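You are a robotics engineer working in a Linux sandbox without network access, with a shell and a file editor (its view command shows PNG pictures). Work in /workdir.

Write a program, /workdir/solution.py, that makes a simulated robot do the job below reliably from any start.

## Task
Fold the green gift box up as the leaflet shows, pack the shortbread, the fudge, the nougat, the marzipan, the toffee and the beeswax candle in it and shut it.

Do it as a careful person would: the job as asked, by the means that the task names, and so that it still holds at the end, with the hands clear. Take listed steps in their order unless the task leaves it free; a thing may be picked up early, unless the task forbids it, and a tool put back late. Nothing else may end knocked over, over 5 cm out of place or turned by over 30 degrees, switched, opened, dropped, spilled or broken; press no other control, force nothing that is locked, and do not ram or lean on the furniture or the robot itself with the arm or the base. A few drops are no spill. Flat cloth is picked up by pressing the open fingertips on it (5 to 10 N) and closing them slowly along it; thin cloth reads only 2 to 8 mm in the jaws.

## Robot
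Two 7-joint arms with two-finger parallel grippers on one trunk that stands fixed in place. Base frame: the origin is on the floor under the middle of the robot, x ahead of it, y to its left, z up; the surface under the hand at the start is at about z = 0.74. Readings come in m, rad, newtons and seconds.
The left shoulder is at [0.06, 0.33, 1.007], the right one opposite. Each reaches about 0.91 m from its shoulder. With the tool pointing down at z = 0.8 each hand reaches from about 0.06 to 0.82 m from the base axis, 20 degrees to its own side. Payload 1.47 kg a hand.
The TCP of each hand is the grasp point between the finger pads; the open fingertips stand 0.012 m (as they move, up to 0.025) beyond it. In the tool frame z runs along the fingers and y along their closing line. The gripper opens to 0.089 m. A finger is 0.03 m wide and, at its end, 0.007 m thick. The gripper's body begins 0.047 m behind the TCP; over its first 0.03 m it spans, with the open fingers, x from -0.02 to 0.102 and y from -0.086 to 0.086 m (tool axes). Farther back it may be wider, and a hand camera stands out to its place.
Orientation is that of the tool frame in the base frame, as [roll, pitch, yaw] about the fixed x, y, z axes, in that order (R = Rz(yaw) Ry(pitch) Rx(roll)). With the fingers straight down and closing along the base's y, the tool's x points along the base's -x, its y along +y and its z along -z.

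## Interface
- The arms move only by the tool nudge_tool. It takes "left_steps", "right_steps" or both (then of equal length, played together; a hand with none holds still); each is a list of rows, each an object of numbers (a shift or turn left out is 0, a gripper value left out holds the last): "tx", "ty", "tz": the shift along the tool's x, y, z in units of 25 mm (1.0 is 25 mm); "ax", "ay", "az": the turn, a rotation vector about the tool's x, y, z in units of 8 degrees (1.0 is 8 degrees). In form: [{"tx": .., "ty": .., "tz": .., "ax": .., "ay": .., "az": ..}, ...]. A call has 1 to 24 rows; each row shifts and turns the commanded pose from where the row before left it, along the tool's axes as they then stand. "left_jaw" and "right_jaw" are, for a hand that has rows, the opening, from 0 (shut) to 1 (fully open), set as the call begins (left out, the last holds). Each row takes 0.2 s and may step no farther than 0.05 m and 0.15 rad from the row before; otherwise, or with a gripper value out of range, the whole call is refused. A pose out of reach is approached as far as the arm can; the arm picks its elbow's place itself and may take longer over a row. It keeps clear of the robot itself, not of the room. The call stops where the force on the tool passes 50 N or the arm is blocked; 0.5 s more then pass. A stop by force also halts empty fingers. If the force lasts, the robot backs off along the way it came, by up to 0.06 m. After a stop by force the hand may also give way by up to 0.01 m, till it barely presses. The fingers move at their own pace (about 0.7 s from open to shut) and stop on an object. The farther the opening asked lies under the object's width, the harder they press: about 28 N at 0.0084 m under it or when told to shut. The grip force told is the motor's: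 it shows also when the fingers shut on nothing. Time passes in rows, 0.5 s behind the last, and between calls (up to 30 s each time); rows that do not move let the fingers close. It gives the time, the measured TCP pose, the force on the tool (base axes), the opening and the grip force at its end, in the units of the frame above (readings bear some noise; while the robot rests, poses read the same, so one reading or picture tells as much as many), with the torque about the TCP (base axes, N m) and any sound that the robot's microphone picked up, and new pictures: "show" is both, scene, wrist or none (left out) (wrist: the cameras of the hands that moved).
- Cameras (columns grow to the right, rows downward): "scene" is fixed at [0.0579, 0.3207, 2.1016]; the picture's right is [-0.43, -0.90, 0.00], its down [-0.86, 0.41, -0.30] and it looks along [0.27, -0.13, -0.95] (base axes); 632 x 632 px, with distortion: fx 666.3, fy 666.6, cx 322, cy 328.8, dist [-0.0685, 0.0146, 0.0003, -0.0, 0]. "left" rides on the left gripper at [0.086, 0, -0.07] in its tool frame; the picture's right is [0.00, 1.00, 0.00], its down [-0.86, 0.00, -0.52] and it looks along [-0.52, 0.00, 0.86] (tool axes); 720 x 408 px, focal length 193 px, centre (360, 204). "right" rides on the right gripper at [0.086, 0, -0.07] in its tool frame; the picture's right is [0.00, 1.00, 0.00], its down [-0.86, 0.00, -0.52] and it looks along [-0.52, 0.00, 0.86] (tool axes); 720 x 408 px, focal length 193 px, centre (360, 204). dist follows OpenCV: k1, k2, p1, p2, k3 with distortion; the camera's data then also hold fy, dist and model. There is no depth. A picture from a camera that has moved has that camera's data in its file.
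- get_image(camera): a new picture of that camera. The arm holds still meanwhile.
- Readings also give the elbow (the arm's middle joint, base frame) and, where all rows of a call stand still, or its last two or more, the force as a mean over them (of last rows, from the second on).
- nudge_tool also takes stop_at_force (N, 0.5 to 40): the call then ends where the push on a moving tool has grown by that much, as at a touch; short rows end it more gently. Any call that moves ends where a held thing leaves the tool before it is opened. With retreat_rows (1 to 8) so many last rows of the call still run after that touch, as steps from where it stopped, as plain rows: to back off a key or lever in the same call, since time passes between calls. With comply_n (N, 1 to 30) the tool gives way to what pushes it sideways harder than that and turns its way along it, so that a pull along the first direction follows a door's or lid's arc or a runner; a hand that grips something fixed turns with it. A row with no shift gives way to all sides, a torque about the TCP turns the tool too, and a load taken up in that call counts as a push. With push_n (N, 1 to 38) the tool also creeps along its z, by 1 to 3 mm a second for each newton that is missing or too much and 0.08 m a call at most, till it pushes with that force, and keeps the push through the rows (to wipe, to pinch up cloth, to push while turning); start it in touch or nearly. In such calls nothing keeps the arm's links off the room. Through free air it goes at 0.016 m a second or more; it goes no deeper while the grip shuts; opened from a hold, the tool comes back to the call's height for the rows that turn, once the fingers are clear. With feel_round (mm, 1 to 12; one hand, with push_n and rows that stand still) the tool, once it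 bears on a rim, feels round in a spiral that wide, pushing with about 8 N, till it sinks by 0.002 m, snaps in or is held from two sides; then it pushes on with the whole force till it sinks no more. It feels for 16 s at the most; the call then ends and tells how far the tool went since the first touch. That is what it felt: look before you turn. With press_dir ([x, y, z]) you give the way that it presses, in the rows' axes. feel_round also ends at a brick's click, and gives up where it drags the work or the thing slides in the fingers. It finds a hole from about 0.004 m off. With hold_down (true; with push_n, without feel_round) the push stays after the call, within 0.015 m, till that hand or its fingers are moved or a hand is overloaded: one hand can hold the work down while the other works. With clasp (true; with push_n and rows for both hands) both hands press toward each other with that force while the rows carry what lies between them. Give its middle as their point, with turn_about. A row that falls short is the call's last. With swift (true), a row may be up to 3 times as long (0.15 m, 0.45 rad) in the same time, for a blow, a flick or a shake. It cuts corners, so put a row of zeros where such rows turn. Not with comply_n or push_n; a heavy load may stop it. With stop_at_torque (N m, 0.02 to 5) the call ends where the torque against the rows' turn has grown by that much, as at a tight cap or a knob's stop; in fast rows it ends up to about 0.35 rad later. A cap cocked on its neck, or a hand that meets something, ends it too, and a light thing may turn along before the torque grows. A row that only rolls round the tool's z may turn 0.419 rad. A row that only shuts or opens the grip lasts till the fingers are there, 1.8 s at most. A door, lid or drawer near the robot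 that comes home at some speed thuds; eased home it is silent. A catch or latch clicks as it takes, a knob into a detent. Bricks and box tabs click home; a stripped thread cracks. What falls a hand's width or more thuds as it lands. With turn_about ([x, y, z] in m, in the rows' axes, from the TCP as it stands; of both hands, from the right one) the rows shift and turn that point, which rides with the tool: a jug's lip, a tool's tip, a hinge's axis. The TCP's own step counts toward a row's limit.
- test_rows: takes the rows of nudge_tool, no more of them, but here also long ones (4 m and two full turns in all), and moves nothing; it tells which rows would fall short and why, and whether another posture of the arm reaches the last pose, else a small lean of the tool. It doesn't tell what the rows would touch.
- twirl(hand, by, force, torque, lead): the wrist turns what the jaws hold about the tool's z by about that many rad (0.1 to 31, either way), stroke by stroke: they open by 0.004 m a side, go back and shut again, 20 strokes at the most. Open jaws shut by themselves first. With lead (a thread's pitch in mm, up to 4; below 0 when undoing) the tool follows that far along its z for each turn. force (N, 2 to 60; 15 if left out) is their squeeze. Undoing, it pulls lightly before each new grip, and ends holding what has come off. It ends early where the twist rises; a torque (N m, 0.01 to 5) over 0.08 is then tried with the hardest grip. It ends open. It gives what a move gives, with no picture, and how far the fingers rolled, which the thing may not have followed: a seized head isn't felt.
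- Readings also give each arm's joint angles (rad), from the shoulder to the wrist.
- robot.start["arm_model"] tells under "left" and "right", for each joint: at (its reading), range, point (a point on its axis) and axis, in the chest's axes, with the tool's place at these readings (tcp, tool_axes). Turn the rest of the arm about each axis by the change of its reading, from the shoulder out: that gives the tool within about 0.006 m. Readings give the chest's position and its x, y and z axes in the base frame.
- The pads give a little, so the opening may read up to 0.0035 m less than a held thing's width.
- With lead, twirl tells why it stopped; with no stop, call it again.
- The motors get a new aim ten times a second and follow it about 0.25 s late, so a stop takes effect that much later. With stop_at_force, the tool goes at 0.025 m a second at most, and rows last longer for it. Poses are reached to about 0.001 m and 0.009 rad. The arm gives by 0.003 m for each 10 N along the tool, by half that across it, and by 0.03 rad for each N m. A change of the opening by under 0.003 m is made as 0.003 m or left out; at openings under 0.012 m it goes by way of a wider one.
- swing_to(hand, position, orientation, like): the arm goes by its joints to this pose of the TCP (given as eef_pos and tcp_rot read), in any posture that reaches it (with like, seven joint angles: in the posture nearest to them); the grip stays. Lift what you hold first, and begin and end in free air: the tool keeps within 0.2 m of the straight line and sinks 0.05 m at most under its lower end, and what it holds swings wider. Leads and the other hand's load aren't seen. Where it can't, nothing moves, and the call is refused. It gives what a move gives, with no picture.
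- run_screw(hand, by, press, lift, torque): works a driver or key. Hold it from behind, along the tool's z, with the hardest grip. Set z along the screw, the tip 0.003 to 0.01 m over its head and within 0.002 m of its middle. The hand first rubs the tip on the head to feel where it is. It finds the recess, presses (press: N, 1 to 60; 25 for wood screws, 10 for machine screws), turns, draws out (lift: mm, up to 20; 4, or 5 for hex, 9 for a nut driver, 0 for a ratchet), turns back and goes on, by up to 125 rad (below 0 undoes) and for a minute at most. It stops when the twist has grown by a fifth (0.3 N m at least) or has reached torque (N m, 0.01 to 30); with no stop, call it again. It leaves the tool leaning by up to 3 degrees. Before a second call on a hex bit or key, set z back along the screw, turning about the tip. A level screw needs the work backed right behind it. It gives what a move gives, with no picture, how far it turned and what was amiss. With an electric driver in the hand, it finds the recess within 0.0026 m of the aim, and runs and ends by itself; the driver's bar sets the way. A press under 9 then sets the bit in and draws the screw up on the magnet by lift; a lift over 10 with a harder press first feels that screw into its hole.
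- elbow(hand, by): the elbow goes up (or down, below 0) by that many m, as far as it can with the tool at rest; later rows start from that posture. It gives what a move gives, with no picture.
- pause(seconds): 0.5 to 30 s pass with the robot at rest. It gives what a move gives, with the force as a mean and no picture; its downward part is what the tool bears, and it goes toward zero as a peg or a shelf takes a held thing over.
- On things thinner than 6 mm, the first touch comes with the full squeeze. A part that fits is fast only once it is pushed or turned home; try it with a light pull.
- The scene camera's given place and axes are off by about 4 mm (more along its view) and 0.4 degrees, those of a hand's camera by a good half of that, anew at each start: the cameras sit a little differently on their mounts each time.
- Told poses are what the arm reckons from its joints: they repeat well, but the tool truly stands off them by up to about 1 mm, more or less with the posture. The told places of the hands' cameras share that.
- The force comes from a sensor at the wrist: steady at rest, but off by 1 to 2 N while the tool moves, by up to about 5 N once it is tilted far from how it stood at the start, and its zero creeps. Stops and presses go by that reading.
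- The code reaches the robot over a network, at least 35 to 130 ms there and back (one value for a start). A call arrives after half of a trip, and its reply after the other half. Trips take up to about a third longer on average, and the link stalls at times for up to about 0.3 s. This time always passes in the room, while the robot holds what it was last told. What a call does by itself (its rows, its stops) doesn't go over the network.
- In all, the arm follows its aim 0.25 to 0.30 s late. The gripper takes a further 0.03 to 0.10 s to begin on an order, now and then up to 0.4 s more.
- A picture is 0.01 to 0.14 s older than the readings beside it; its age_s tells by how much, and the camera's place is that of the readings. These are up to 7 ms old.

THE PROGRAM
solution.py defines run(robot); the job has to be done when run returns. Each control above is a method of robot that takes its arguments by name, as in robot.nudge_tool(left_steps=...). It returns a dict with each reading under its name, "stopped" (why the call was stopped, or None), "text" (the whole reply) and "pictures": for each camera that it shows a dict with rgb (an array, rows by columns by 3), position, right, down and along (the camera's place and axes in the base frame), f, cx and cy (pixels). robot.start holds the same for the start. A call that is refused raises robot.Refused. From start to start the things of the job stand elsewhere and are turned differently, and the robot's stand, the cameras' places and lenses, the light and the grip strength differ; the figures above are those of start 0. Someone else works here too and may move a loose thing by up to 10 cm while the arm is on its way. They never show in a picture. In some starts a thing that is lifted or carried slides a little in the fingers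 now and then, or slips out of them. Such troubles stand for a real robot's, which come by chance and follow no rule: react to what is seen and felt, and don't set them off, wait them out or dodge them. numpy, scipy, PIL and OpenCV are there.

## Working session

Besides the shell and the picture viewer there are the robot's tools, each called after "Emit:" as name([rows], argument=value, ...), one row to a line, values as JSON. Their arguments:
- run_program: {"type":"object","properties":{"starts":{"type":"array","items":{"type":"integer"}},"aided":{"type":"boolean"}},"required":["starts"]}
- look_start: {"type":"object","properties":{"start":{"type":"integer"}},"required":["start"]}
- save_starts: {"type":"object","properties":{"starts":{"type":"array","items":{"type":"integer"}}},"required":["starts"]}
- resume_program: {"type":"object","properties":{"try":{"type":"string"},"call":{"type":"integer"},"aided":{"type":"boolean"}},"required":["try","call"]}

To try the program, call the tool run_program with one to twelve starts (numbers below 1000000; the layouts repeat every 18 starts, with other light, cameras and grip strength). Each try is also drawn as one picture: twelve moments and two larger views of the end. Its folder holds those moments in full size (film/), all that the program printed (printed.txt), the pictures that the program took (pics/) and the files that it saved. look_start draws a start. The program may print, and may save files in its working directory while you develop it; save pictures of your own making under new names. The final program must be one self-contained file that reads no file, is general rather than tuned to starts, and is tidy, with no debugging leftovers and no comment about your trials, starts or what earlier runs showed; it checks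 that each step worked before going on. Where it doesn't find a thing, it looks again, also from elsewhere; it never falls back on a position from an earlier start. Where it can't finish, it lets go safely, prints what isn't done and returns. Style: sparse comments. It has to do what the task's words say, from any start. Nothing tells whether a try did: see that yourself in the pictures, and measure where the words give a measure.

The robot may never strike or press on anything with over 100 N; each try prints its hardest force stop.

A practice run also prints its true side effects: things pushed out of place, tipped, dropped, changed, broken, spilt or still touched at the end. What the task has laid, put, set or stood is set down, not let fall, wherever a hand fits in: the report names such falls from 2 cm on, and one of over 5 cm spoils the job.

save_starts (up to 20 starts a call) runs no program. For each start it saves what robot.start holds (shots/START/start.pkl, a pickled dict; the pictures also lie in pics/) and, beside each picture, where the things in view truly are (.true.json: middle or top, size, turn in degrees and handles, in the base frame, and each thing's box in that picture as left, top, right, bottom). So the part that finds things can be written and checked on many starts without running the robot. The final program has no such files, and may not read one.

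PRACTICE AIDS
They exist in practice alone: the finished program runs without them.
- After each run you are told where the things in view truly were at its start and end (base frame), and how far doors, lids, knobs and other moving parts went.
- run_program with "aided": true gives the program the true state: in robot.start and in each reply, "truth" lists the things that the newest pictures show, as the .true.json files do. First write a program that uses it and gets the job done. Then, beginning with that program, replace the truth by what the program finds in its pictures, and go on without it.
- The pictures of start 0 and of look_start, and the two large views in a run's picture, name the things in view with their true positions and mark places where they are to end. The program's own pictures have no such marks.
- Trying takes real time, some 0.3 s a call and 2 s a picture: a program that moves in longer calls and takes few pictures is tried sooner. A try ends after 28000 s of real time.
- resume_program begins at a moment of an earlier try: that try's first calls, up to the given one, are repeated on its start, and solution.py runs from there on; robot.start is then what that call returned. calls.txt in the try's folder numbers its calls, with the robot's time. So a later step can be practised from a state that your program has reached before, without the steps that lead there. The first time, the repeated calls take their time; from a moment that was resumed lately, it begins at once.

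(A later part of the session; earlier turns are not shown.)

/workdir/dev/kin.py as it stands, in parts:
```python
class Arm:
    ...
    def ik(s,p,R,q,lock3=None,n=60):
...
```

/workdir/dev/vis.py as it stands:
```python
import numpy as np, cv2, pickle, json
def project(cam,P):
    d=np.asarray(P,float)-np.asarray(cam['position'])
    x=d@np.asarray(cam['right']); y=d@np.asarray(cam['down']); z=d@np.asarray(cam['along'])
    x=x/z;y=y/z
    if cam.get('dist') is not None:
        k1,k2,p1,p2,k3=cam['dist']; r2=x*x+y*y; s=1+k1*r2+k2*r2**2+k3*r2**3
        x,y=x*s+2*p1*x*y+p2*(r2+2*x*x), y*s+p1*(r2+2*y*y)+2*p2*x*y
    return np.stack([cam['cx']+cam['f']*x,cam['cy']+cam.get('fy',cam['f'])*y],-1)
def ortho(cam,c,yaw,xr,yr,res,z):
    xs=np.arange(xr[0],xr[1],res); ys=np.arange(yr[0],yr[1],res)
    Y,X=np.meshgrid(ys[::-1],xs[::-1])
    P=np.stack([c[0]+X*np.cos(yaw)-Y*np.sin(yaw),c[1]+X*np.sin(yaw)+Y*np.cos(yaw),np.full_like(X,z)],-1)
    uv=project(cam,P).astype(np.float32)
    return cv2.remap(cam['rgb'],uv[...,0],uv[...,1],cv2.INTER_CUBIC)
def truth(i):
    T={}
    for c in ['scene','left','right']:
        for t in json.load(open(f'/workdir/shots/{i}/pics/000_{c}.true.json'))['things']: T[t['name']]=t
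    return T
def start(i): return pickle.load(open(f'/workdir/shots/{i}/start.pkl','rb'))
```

Emit:
run_program(starts=[17], aided=true)

```text
start 17: the program ran to its end; ended at 39 s after 30 calls; force stops 0; side effects: gift box is still touched; picture: runs/012_start17/film.png
truly, at the start (base frame, m): green gift box middle [0.4, 0.229, 0.741], turned 2.0 degrees; shortbread middle [0.398, -0.234, 0.75], turned 108.0 degrees; green gift box inside top [0.4, 0.23, 0.743], turned 2.0 degrees; fudge middle [0.319, -0.107, 0.75], turned -61.0 degrees; nougat middle [0.514, -0.124, 0.75], turned 62.0 degrees; marzipan middle [0.348, -0.012, 0.749], turned 172.0 degrees; toffee middle [0.322, -0.212, 0.749], turned 161.0 degrees; beeswax candle middle [0.395, -0.095, 0.75], turned 140.0 degrees; green gift box front wall middle [0.404, 0.128, 0.741], turned to -0.0 degrees (shut 90.0, open 0.0); green gift box wall top middle [0.405, 0.101, 0.741], turned to -0.0 degrees (shut 90.0, open 0.0); green gift box inner wall middle [0.406, 0.074, 0.741], turned to -0.0 degrees (shut 90.0, open 0.0); green gift box right front ear middle [0.525, 0.131, 0.741], turned to -0.0 degrees (shut 90.0, open 0.0); green gift box right side middle [0.521, 0.233, 0.741], turned to 0.0 degrees (shut 90.0, open 0.0); green gift box left front ear middle [0.284, 0.122, 0.741], turned to -0.0 degrees (shut 90.0, open 0.0); orange flat plug middle [0.433, -0.292, 0.745], turned -89.0 degrees; green gift box left side middle [0.28, 0.224, 0.741], turned to -0.0 degrees (shut 90.0, open 0.0)
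truly, at the end (base frame, m): green gift box middle [0.402, 0.228, 0.741], turned 3.0 degrees; green gift box inside top [0.401, 0.23, 0.743], turned 3.0 degrees; fudge middle [0.319, -0.107, 0.75], turned -61.0 degrees; marzipan middle [0.348, -0.012, 0.749], turned 172.0 degrees; green gift box left side middle [0.281, 0.223, 0.746], turned to 11.2 degrees (shut 90.0, open 0.0); green gift box right side middle [0.522, 0.234, 0.742], turned to 0.0 degrees (shut 90.0, open 0.0); green gift box left front ear middle [0.286, 0.12, 0.746], turned to -0.0 degrees (shut 90.0, open 0.0); green gift box back wall middle [0.397, 0.329, 0.741], turned to 0.0 degrees (shut 90.0, open 0.0); green gift box right back ear middle [0.517, 0.334, 0.742], turned to 0.0 degrees (shut 90.0, open 0.0); green gift box front wall middle [0.406, 0.128, 0.742], turned to -0.0 degrees (shut 90.0, open 0.0); green gift box wall top middle [0.408, 0.1, 0.742], turned to -0.0 degrees (shut 90.0, open 0.0); green gift box left back ear middle [0.277, 0.323, 0.746], turned to 0.0 degrees (shut 90.0, open 0.0); green gift box right front ear middle [0.527, 0.132, 0.742], turned to -0.0 degrees (shut 90.0, open 0.0); green gift box inner wall middle [0.409, 0.074, 0.742], turned to -0.0 degrees (shut 90.0, open 0.0); green gift box lid middle [0.392, 0.425, 0.742], turned to -0.0 degrees (shut 90.0, open 0.0); green gift box right lid wing middle [0.502, 0.433, 0.741], turned to 0.0 degrees (shut 90.0, open 0.0)
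truly, parts that move: green gift box front wall turns from 90 (shut) to 0 (open) degrees: -0 at the start, -0 to -0 on the way, -0 at the end; green gift box wall top turns from 90 (shut) to 0 (open) degrees: -0 at the start, -0 to -0 on the way, -0 at the end; green gift box inner wall turns from 90 (shut) to 0 (open) degrees: -0 at the start, -0 to -0 on the way, -0 at the end; green gift box right front ear turns from 90 (shut) to 0 (open) degrees: -0 at the start, -0 to -0 on the way, -0 at the end; green gift box right side turns from 90 (shut) to 0 (open) degrees: 0 at the start, 0 to 0 on the way, 0 at the end; green gift box left front ear turns from 90 (shut) to 0 (open) degrees: -0 at the start, -0 to -0 on the way, -0 at the end; green gift box left side turns from 90 (shut) to 0 (open) degrees: -0 at the start, -0 to 33.7 on the way, 11.2 at the end; green gift box left back ear turns from 90 (shut) to 0 (open) degrees: 0 at the start, 0 to 0 on the way, 0 at the end
swing right [ 1.1599  0.5207 -0.      1.8298 -0.068   0.7697  2.7441] 1.497183612982426e-07
swung t=6.7 right p=[0.2954 0.1904 0.8045] err=[-0.   0.1 -0. ] F=[ 0.  -0.1  0.1] w=0.0888
   q right [1.183, 0.522, -0.024, 1.829, -0.054, 0.77, 2.733]
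swing left [0.0429 0.0207 0.     2.4766 0.5606 0.6962 1.2047] 1.0123388801328354e-07
swung t=11.9 left p=[0.459  0.2598 0.8302] err=[ 0.   0.2 -0.3] F=[ 0.4  0.5 -0.5] w=0.0888
   q left [0.394, 0.021, -0.351, 2.48, 0.576, 0.695, 1.194]
hold t=15.3 left p=[0.4579 0.2597 0.7701] err=[ 9.9  0.1 15.6] F=[ 3.3 -0.4 27.3] w=0.0
[0.4, 0.229, 0.741]
== pad 3deg 13N
   floor [-148.9  -35.3    0.3] [-0.  -0.6  1.9] {}
   edge [-143.1  -34.8   -0.6] [-12.9  -2.1   1.7] {}
   0 [-142.5  -35.3    1.2] [-12.4  -1.6  -0.4] {'left side': 2.0}
   1 [-142.   -35.8    4. ] [-12.   -2.3  -0.4] {'left side': 5.2}
   2 [-141.4  -35.8    6.7] [-12.5  -2.8  -0.7] {'left side': 8.3}
   3 [-140.6  -35.7    9.7] [-12.7  -2.9  -1. ] {'left side': 12.4}
   4 [-139.6  -35.8   12.9] [-12.3  -3.1  -1. ] {'left side': 16.2}
   5 [-138.5  -35.8   15.5] [-12.3  -2.3  -0.3] {'left side': 19.5}
   6 [-136.7  -36.    19.6] [-11.1  -2.    0.1] {'left side': 24.7}
   7 [-135.1  -35.6   23.2] [-9.3 -2.4  0.2] {'left side': 29.3}
   8 [-133.1  -35.9   26.6] [-8.2 -1.6  0.2] {'left side': 33.7}
   9 [-125.4  -35.3   32.2] [ 0.1 -0.2  0.1] {'left side': 11.2}
   10 [-121.9  -34.8   35.1] [ 0.   0.  -0.1] {'left side': 11.2}
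   11 [-117.1  -34.8   38.7] [-0.3 -0.1 -0.1] {'left side': 11.2}
   12 [-111.1  -35.5   40.7] [-0.1 -0.1  0. ] {'left side': 11.2}
   13 [-105.2  -35.8   44.3] [-0.2  0.1  0. ] {'left side': 11.2}
   14 [-100.1  -35.2   46.3] [-0.2  0.   0.1] {'left side': 11.2}
   15 [-99.7 -34.8  49.9] [-0.2 -0.2 -0.1] {'left side': 11.2}
   16 [-97.8 -35.2  53. ] [-0.2 -0.1 -0.1] {'left side': 11.2}
  rel {'left side': 11.2} [0.402, 0.228, 0.741] [ 5.1  0.1 26.1]
```

```bash
cd /workdir; python3 -c "
import sys; sys.path.insert(0,'dev')
from vis import *
from PIL import Image
ims=[]
for i in range(18):
    s=start(i); res=0.0025
    im=ortho(s['pictures']['scene'],(0,0),0,(0.1,0.95),(-.45,.7),res,0.74).copy()
    for k in range(-4,8):
        u=int((0.7-k*0.1)/res); cv2.line(im,(u,0),(u,400),(255,255,255) if k==0 else (90,90,200),1)
    for k in range(2,10):
        u=int((0.95-k*0.1)/res); cv2.line(im,(0,u),(500,u),(255,255,255) if k==5 else (90,90,200),1)
    cv2.putText(im,str(i),(5,25),0,0.9,(255,255,0),2)
    ims.append(im)
ims+= [ims[0]*0]*2
Image.fromarray(np.vstack([np.hstack(ims[k*4:k*4+4]) for k in range(5)])).save('pics/o.png')
"
```

```text
(no output)
```

View /workdir/pics/o.png

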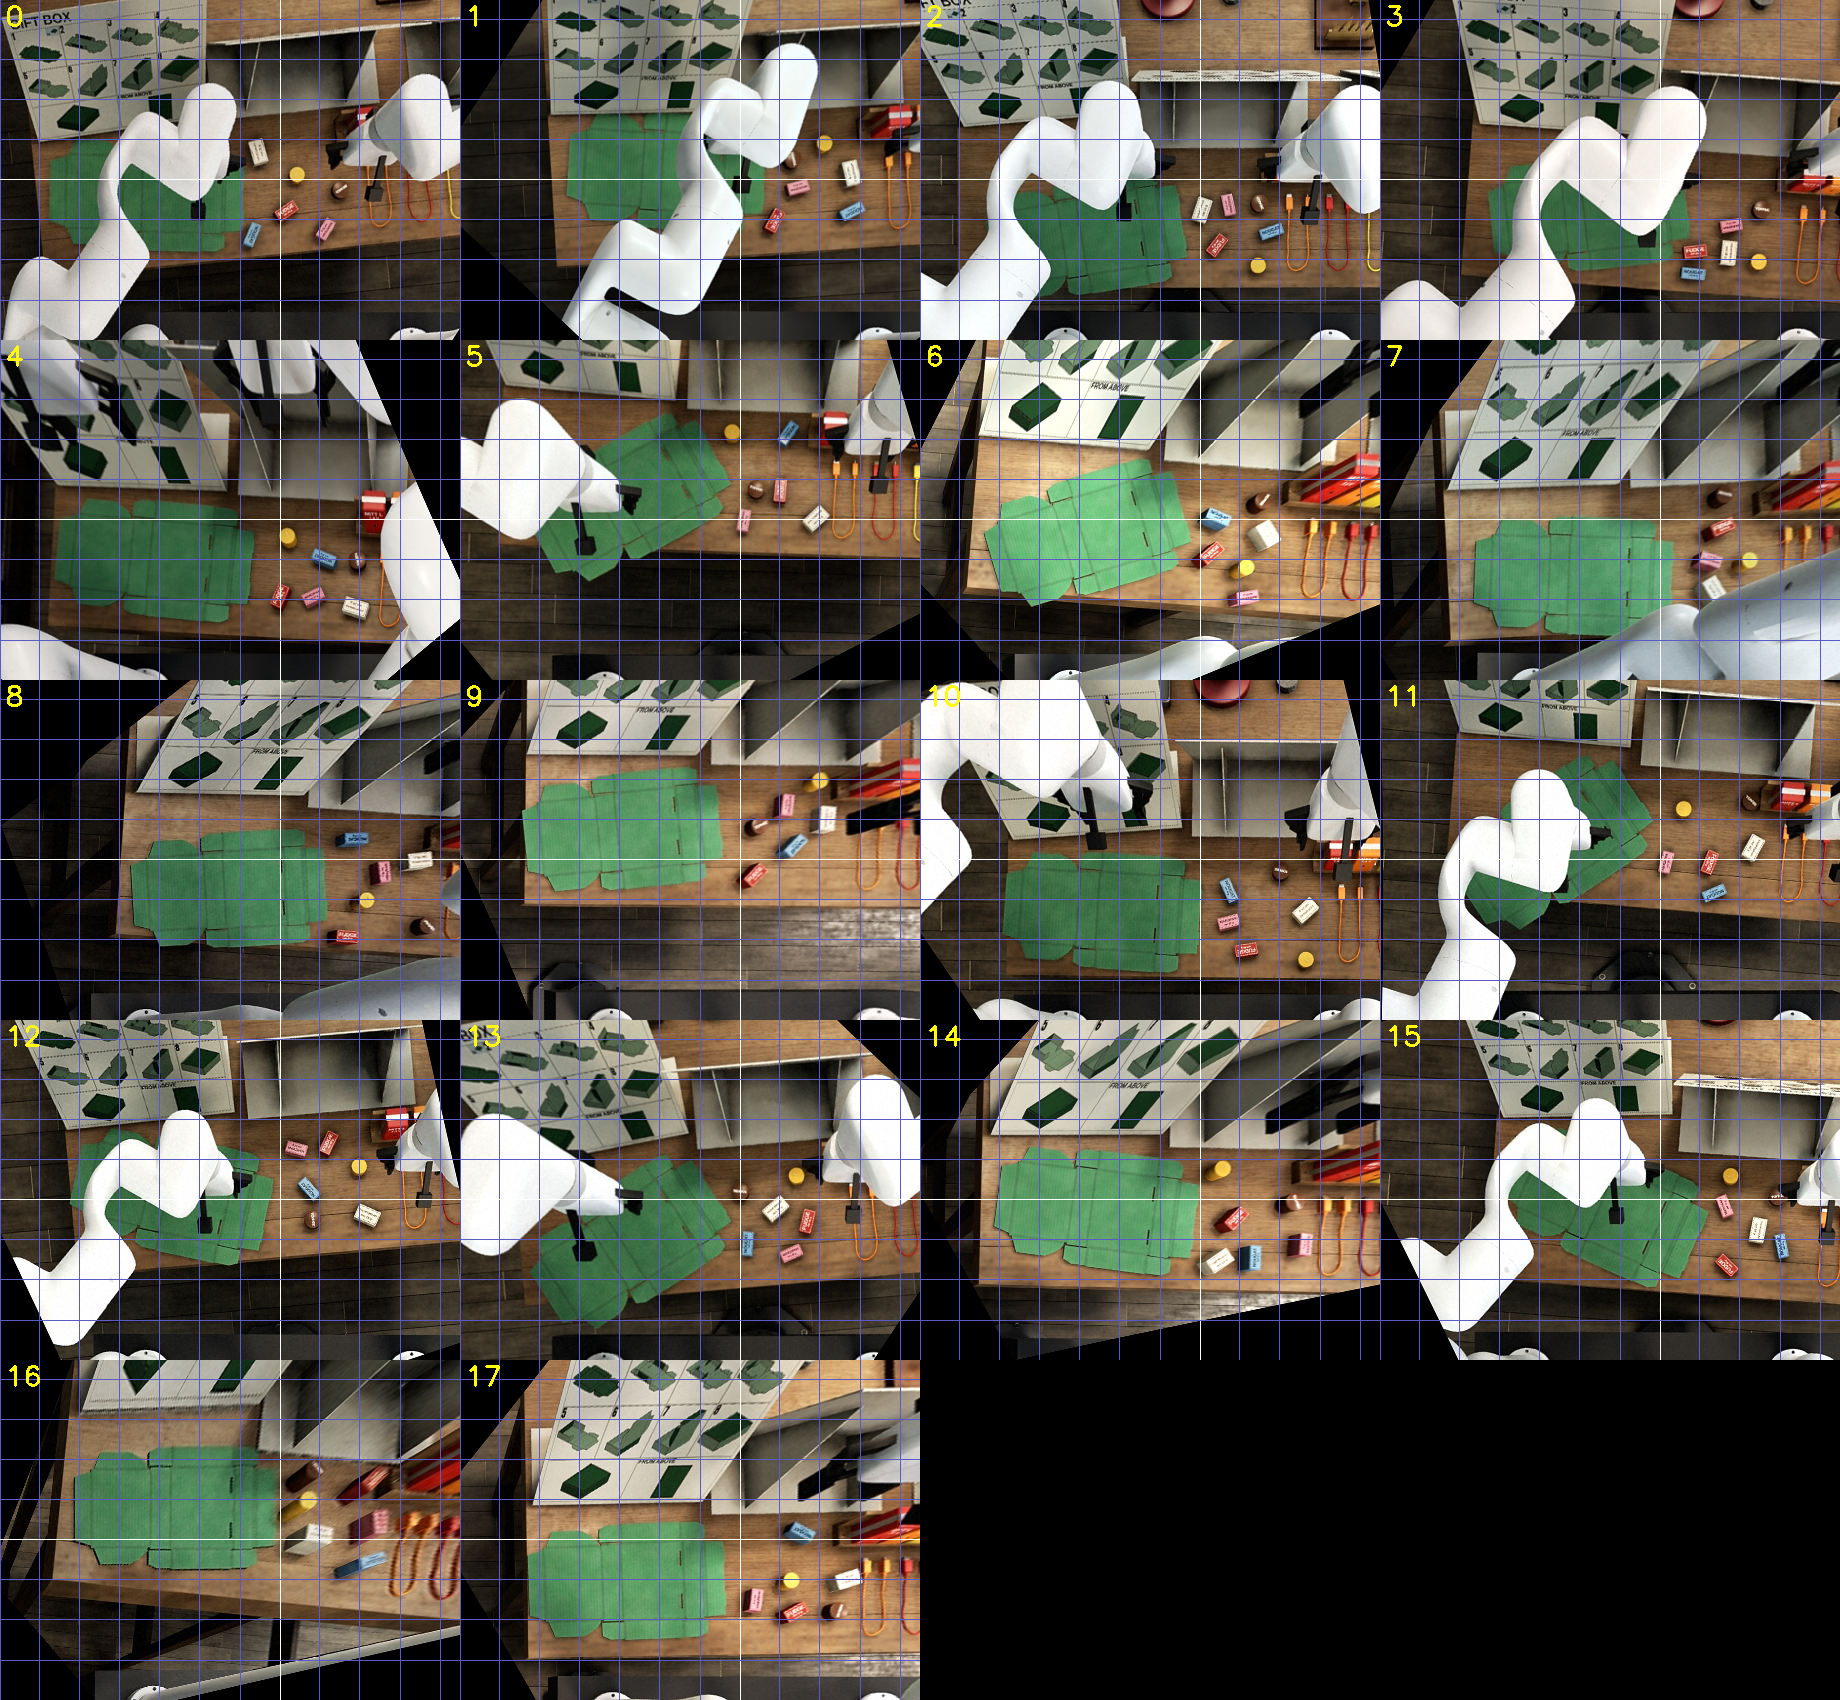

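```bash
cd /workdir; cat > dev/lib1.py <<'E'
import numpy as np, cv2, time, pickle
from scipy.spatial.transform import Rotation as Rot
np.set_printoptions(precision=4,suppress=True,linewidth=200)
D=np.radians
def V(*a): return np.array(a,float)
def rot(axis,a): return Rot.from_rotvec(np.asarray(axis,float)/np.linalg.norm(axis)*D(a)).as_matrix()
def rx(a): return rot((1,0,0),a)
def ry(a): return rot((0,1,0),a)
def rz(a): return rot((0,0,1),a)
DOWN=np.diag([-1.,1,-1])
def ori(cam,lean=0,to=0):
    return rot((-np.sin(D(to)),np.cos(D(to)),0),lean)@rz(cam-180)@DOWN
def tip_ext(w): return 0.0591+0.055*np.cos(np.arcsin((w/2-0.009)/0.055))+0.061-0.150
WMAX=0.0888
LOG=[]
class Rig:
    def __init__(s,robot):
        s.r=robot; s.last=robot.start; s.T={}; s.ang={}; s.note(robot.start)
        s.cmd={h:s.pose(h) for h in('left','right')}
        s.arm={h:Arm(START or robot.start,h) for h in('left','right')}
        s.w={h:s.last[h+'_gripper_width'] for h in s.cmd}
    def note(s,o):
        s.last=o
        for t in o.get('truth',[]) or []:
            s.T[t['name']]=t
            if t['name'].startswith('green gift box ') and 'now' in t: s.ang[t['name'][15:]]=t['now']
    def box(s):
        b=s.T['green gift box']; s.c=V(*b['centre'][:2],0.74); s.B=rz(b['yaw']); return b['centre'],b['yaw'],b['tilt']
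    def pose(s,h): return np.array(s.last[h+'_eef_pos']),Rot.from_euler('xyz',s.last[h+'_tcp_rot']).as_matrix()
    def F(s,h): return s.B.T@np.array(s.last[h+'_ft_force'])
    def angles(s):
        return {''.join(w[0] for w in t['name'][15:].split()):t['now'] for t in s.last.get('truth',[]) if t['name'].startswith('green gift box ') and 'now' in t and abs(t['now'])>0.5}
    def P(s,p,R,loc=(0,0,0)):
        R=s.B@R; return s.c+s.B@np.asarray(p,float)-R@np.asarray(loc,float),R
    def at(s,h,loc=(0,0,0)):
        p,R=s.pose(h); return s.B.T@(p+R@np.asarray(loc,float)-s.c)
    def go(s,paths,step=0.03,ang=0.14,jaw={},**kw):
        seq={h:[s.cmd[h]] for h in paths}
        n=max(len(p) for p in paths.values())
        for i in range(n):
            m=1
            for h,P in paths.items():
                a=seq[h][-1]; b=P[min(i,len(P)-1)]
                m=max(m,int(np.ceil(np.linalg.norm(b[0]-a[0])/step-1e-6)),int(np.ceil(Rot.from_matrix(a[1].T@b[1]).magnitude()/ang-1e-6)))
            for h,P in paths.items():
                a=seq[h][-1]; b=P[min(i,len(P)-1)]; rv=Rot.from_matrix(a[1].T@b[1]).as_rotvec()
                for k in range(1,m+1): seq[h].append((a[0]+(b[0]-a[0])*k/m,a[1]@Rot.from_rotvec(rv*k/m).as_matrix()))
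        N=len(next(iter(seq.values())))-1
        show=kw.pop('show',None)
        for i0 in range(0,N,24):
            args=dict(kw)
            for h,S in seq.items():
                rows=[]
                for i in range(i0,min(N,i0+24)):
                    a,b=S[i],S[i+1]; t=a[1].T@(b[0]-a[0])/0.025; r=Rot.from_matrix(a[1].T@b[1]).as_rotvec()/D(8)
                    rows.append(dict(zip(('tx','ty','tz','ax','ay','az'),map(float,np.r_[t,r]))))
                args[h+'_steps']=rows
                if h in jaw: args[h+'_jaw']=float(np.clip(jaw[h]/WMAX,0,1)); s.w[h]=jaw[h]
            if show and i0+24>=N: args['show']=show
            o=s.r.nudge_tool(**args); s.note(o); s.msg(o)
            for h,S in seq.items(): s.cmd[h]=S[min(N,i0+24)]
            if o['stopped'] or 'push_n' in kw:
                for h in seq: s.sync(h)
                if o['stopped']: print('  stopped:',o['stopped'][:110]); break
            LOG.append(({k:v for k,v in o.items() if k not in('pictures','text')},dict(s.cmd)))
        return o
    def sync(s,h): s.cmd[h]=s.pose(h)
    def rep(s,h,tag='',loc=(0,0,0)):
        print(f"{tag} t={s.last['clock']} {h[0]} p={np.round(s.at(h,loc)*1000,1)} e={np.round(s.B.T@(s.pose(h)[0]-s.cmd[h][0])*1000,1)} F={np.round(s.F(h),1)}",s.angles())
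    def shot(s,c='scene'):
        o=s.r.get_image(camera=c); s.note(dict(s.last,truth=o.get('truth',[]),pictures=o['pictures'])); return o['pictures'][c]
    def msg(s,o):
        for l in o['text'].split('\n'):
            if not l.startswith(('clock','left_','right_','chest','stopped in','left joints','right joints')) and l.strip(): print('   |',l[:200])
    def swing(s,h,pose,j3=0.0,jaw=None):
        p,R=pose; A=s.arm[h]
        for j7 in (-2.5,-1,0.5,2):
            q,e=A.ik(p,R,[0.3,0.5,j3,1.5,0,1,j7],j3)
            q[[0,2,4,6]]=(q[[0,2,4,6]]+np.pi)%(2*np.pi)-np.pi
            if e<1e-3 and np.all(q>A.lim[:,0]) and np.all(q<A.lim[:,1]): break
        else: print('no ik',h,q,e)
        o=s.r.swing_to(hand=h,position=[float(x) for x in p],orientation=[float(x) for x in Rot.from_matrix(R).as_euler('xyz')],like=[float(x) for x in q]); s.note(o); s.msg(o); s.cmd[h]=(p,R); print('swung',h,s.last['clock'],s.last[h+'_joint angles'])
    def shift(s,h,d): return (s.cmd[h][0]+s.B@np.asarray(d,float),s.cmd[h][1])
START=None
def dump(): pickle.dump(LOG,open('log.pkl','wb'))
E
cat > dev/e8.py <<'E'
def hold(g,h,p,R,lat):
    loc=(0,0,0.025)
    g.go({h:[g.P(p+V(0,0,0.009),R,loc)]},step=0.045,jaw={h:0})
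    g.go({h:[g.P(p+V(*lat,-0.009),R,loc)]},step=0.004); g.rep(h,'hold',loc)
def side(g,h,sg,R0,v):
    # sg=-1 near side, +1 far side
    R=rot((0,1,0),3*sg)@R0
    sy=np.sign((R[:,1]@V(sg,0,0)))
    pad=lambda w: V(0,sy*w/2,tip_ext(w))
    loc=pad(WMAX); H=0.0965; L=0.049
    g.go({h:[g.P(V(sg*(H+L+0.004),v,0.004),R,loc)]},step=0.045,jaw={h:WMAX}); F0=g.F(h)
    p=V(sg*(H+L+0.004),v,-0.0007); g.go({h:[g.P(p,R,loc)]},step=0.003); g.rep(h,'floor',loc)
    N=13
    for k in range(8):
        F=g.F(h)-F0
        p=p+V(-sg*(0.006 if k==0 else np.clip((N-sg*F[0])*0.00035,0.001,0.003)),0,0.0003*(k>0)*np.clip(F[2]-1.5,-1,3)); g.go({h:[g.P(p,R,loc)]},step=0.003); g.rep(h,'in',loc)
        if sg*(g.F(h)-F0)[0]>N-1.5: break
    p0=p.copy()
    def arc(a): return p0+V(-sg*L*(1-np.cos(D(a))),0,L*np.sin(D(a))+0.006*a/45)
    for a0,a1 in ((0,15),(15,30),(30,42),(42,55)):
        g.go({h:[g.P(arc(a)-V(0,0,0.008*a/45),R,loc) for a in np.linspace(a0,a1,5)[1:]]},show='wrist'); g.rep(h,f'a{a1}',loc)
    g.go({h:[g.P(arc(a)-V(0,0,0.008*a/45)+V(sg*0.006*(55-a)/30,0,0),R,loc) for a in (50,42,34,26)]+[g.P(V(sg*(H+L+0.006),v,0.016),R,loc)]},step=0.006,show='wrist'); g.rep(h,'rel',loc)
    w=0.045; loc=pad(w); R=R0
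    g.go({h:[g.P(V(sg*(H+L+0.028),v,0.016),R,loc),g.P(V(sg*(H+L+0.006),v,0.012),R,loc)]},jaw={h:w},step=0.005)
    z=0.03
    def push(a): return V(sg*(H+0.0015/np.sin(D(a))+(z-0.0015)/np.tan(D(a))),v,z) if a>=90 else V(sg*(H+L*np.cos(D(a))+0.001),v,np.clip(L*np.sin(D(a))-0.012,0.01,z))
    g.go({h:[g.P(push(a),R,loc) for a in (30,40,50,60,75,90)]},step=0.006,show='wrist'); g.rep(h,'90',loc)
    return push,R,loc
def run(robot):
    g=Rig(robot); g.box()
    Rl=ori(90,20,90); Rr=ori(270)
    g.swing('right',g.P(V(-0.105,-0.02,0.08),Rr))
    g.swing('left',g.P(V(0.06,0.0,0.07),Rl,(0,0,0.025)))
    hold(g,'left',V(0.06,0.0,0.003),Rl,(-0.009,0))
    h='right'
    push,R,loc=side(g,h,-1,Rr,-0.02)
    g.go({h:[g.P(push(50),R,loc)]},step=0.008,show='wrist'); g.rep(h,'rel',loc)
    for a in (105,115,125):
        g.go({h:[g.P(push(a),R,loc)]},step=0.008,show='wrist'); g.rep(h,f'to {a}',loc)
        for b in (100,90):
            g.go({h:[g.P(push(b),R,loc)]},step=0.008,show='wrist'); g.rep(h,f'  back {b}',loc)
        g.go({h:[g.P(push(60),R,loc)]},step=0.008,show='wrist'); g.rep(h,'rel',loc)
    g.note(robot.pause(seconds=10)); g.shot(h); g.rep(h,'later',loc); print(g.box()); dump()
E
cat dev/lib1.py dev/kin.py dev/e8.py > solution.py
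```

```text
(no output)
```

Emit:
run_program(starts=[17], aided=true)

```text
start 17: the program crashed; ended at 0 s after 1 calls; force stops 0; side effects: none; picture: runs/013_start17/film.png
truly, at the start (base frame, m): green gift box middle [0.4, 0.229, 0.741], turned 2.0 degrees; shortbread middle [0.398, -0.234, 0.75], turned 108.0 degrees; green gift box inside top [0.4, 0.23, 0.743], turned 2.0 degrees; fudge middle [0.319, -0.107, 0.75], turned -61.0 degrees; nougat middle [0.514, -0.124, 0.75], turned 62.0 degrees; marzipan middle [0.348, -0.012, 0.749], turned 172.0 degrees; toffee middle [0.322, -0.212, 0.749], turned 161.0 degrees; beeswax candle middle [0.395, -0.095, 0.75], turned 140.0 degrees; green gift box front wall middle [0.404, 0.128, 0.741], turned to -0.0 degrees (shut 90.0, open 0.0); green gift box wall top middle [0.405, 0.101, 0.741], turned to -0.0 degrees (shut 90.0, open 0.0); green gift box inner wall middle [0.406, 0.074, 0.741], turned to -0.0 degrees (shut 90.0, open 0.0); green gift box right front ear middle [0.525, 0.131, 0.741], turned to -0.0 degrees (shut 90.0, open 0.0); green gift box right side middle [0.521, 0.233, 0.741], turned to 0.0 degrees (shut 90.0, open 0.0); green gift box left front ear middle [0.284, 0.122, 0.741], turned to -0.0 degrees (shut 90.0, open 0.0); orange flat plug middle [0.433, -0.292, 0.745], turned -89.0 degrees; green gift box left side middle [0.28, 0.224, 0.741], turned to -0.0 degrees (shut 90.0, open 0.0)
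truly, at the end (base frame, m): green gift box middle [0.4, 0.229, 0.741], turned 2.0 degrees; shortbread middle [0.398, -0.234, 0.75], turned 108.0 degrees; green gift box inside top [0.4, 0.23, 0.743], turned 2.0 degrees; fudge middle [0.319, -0.107, 0.75], turned -61.0 degrees; nougat middle [0.514, -0.124, 0.75], turned 62.0 degrees; marzipan middle [0.348, -0.012, 0.749], turned 172.0 degrees; toffee middle [0.322, -0.212, 0.749], turned 161.0 degrees; beeswax candle middle [0.395, -0.095, 0.75], turned 140.0 degrees; green gift box front wall middle [0.404, 0.128, 0.741], turned to -0.0 degrees (shut 90.0, open 0.0); green gift box wall top middle [0.405, 0.101, 0.741], turned to -0.0 degrees (shut 90.0, open 0.0); green gift box inner wall middle [0.406, 0.074, 0.741], turned to -0.0 degrees (shut 90.0, open 0.0); green gift box right front ear middle [0.525, 0.131, 0.741], turned to -0.0 degrees (shut 90.0, open 0.0); green gift box right side middle [0.521, 0.233, 0.741], turned to 0.0 degrees (shut 90.0, open 0.0); green gift box left front ear middle [0.284, 0.122, 0.741], turned to -0.0 degrees (shut 90.0, open 0.0); orange flat plug middle [0.433, -0.292, 0.745], turned -89.0 degrees; green gift box left side middle [0.28, 0.224, 0.741], turned to -0.0 degrees (shut 90.0, open 0.0)
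truly, parts that move: green gift box front wall turns from 90 (shut) to 0 (open) degrees: -0 at the start, -0 to -0 on the way, -0 at the end; green gift box wall top turns from 90 (shut) to 0 (open) degrees: -0 at the start, -0 to -0 on the way, -0 at the end; green gift box inner wall turns from 90 (shut) to 0 (open) degrees: -0 at the start, -0 to -0 on the way, -0 at the end; green gift box right front ear turns from 90 (shut) to 0 (open) degrees: -0 at the start, -0 to -0 on the way, -0 at the end; green gift box right side turns from 90 (shut) to 0 (open) degrees: 0 at the start, 0 to 0 on the way, 0 at the end; green gift box left front ear turns from 90 (shut) to 0 (open) degrees: -0 at the start, -0 to -0 on the way, -0 at the end; green gift box left side turns from 90 (shut) to 0 (open) degrees: -0 at the start, -0 to -0 on the way, -0 at the end
Traceback (most recent call last):
  File "solution.py", line 141, in run
    g.swing('right',g.P(V(-0.105,-0.02,0.08),Rr))
    ~~~~~~~^^^^^^^^^^^^^^^^^^^^^^^^^^^^^^^^^^^^^^
  File "solution.py", line 82, in swing
    o=s.r.swing_to(hand=h,position=[float(x) for x in p],orientation=[float(x) for x in Rot.from_matrix(R).as_euler('xyz')],like=[float(x) for x in q]); s.note(o); s.msg(o); s.cmd[h]=(p,R); print('swung',h,s.last['clock'],s.last[h+'_joint angles'])
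Refused: it found no way there; nothing moved
```

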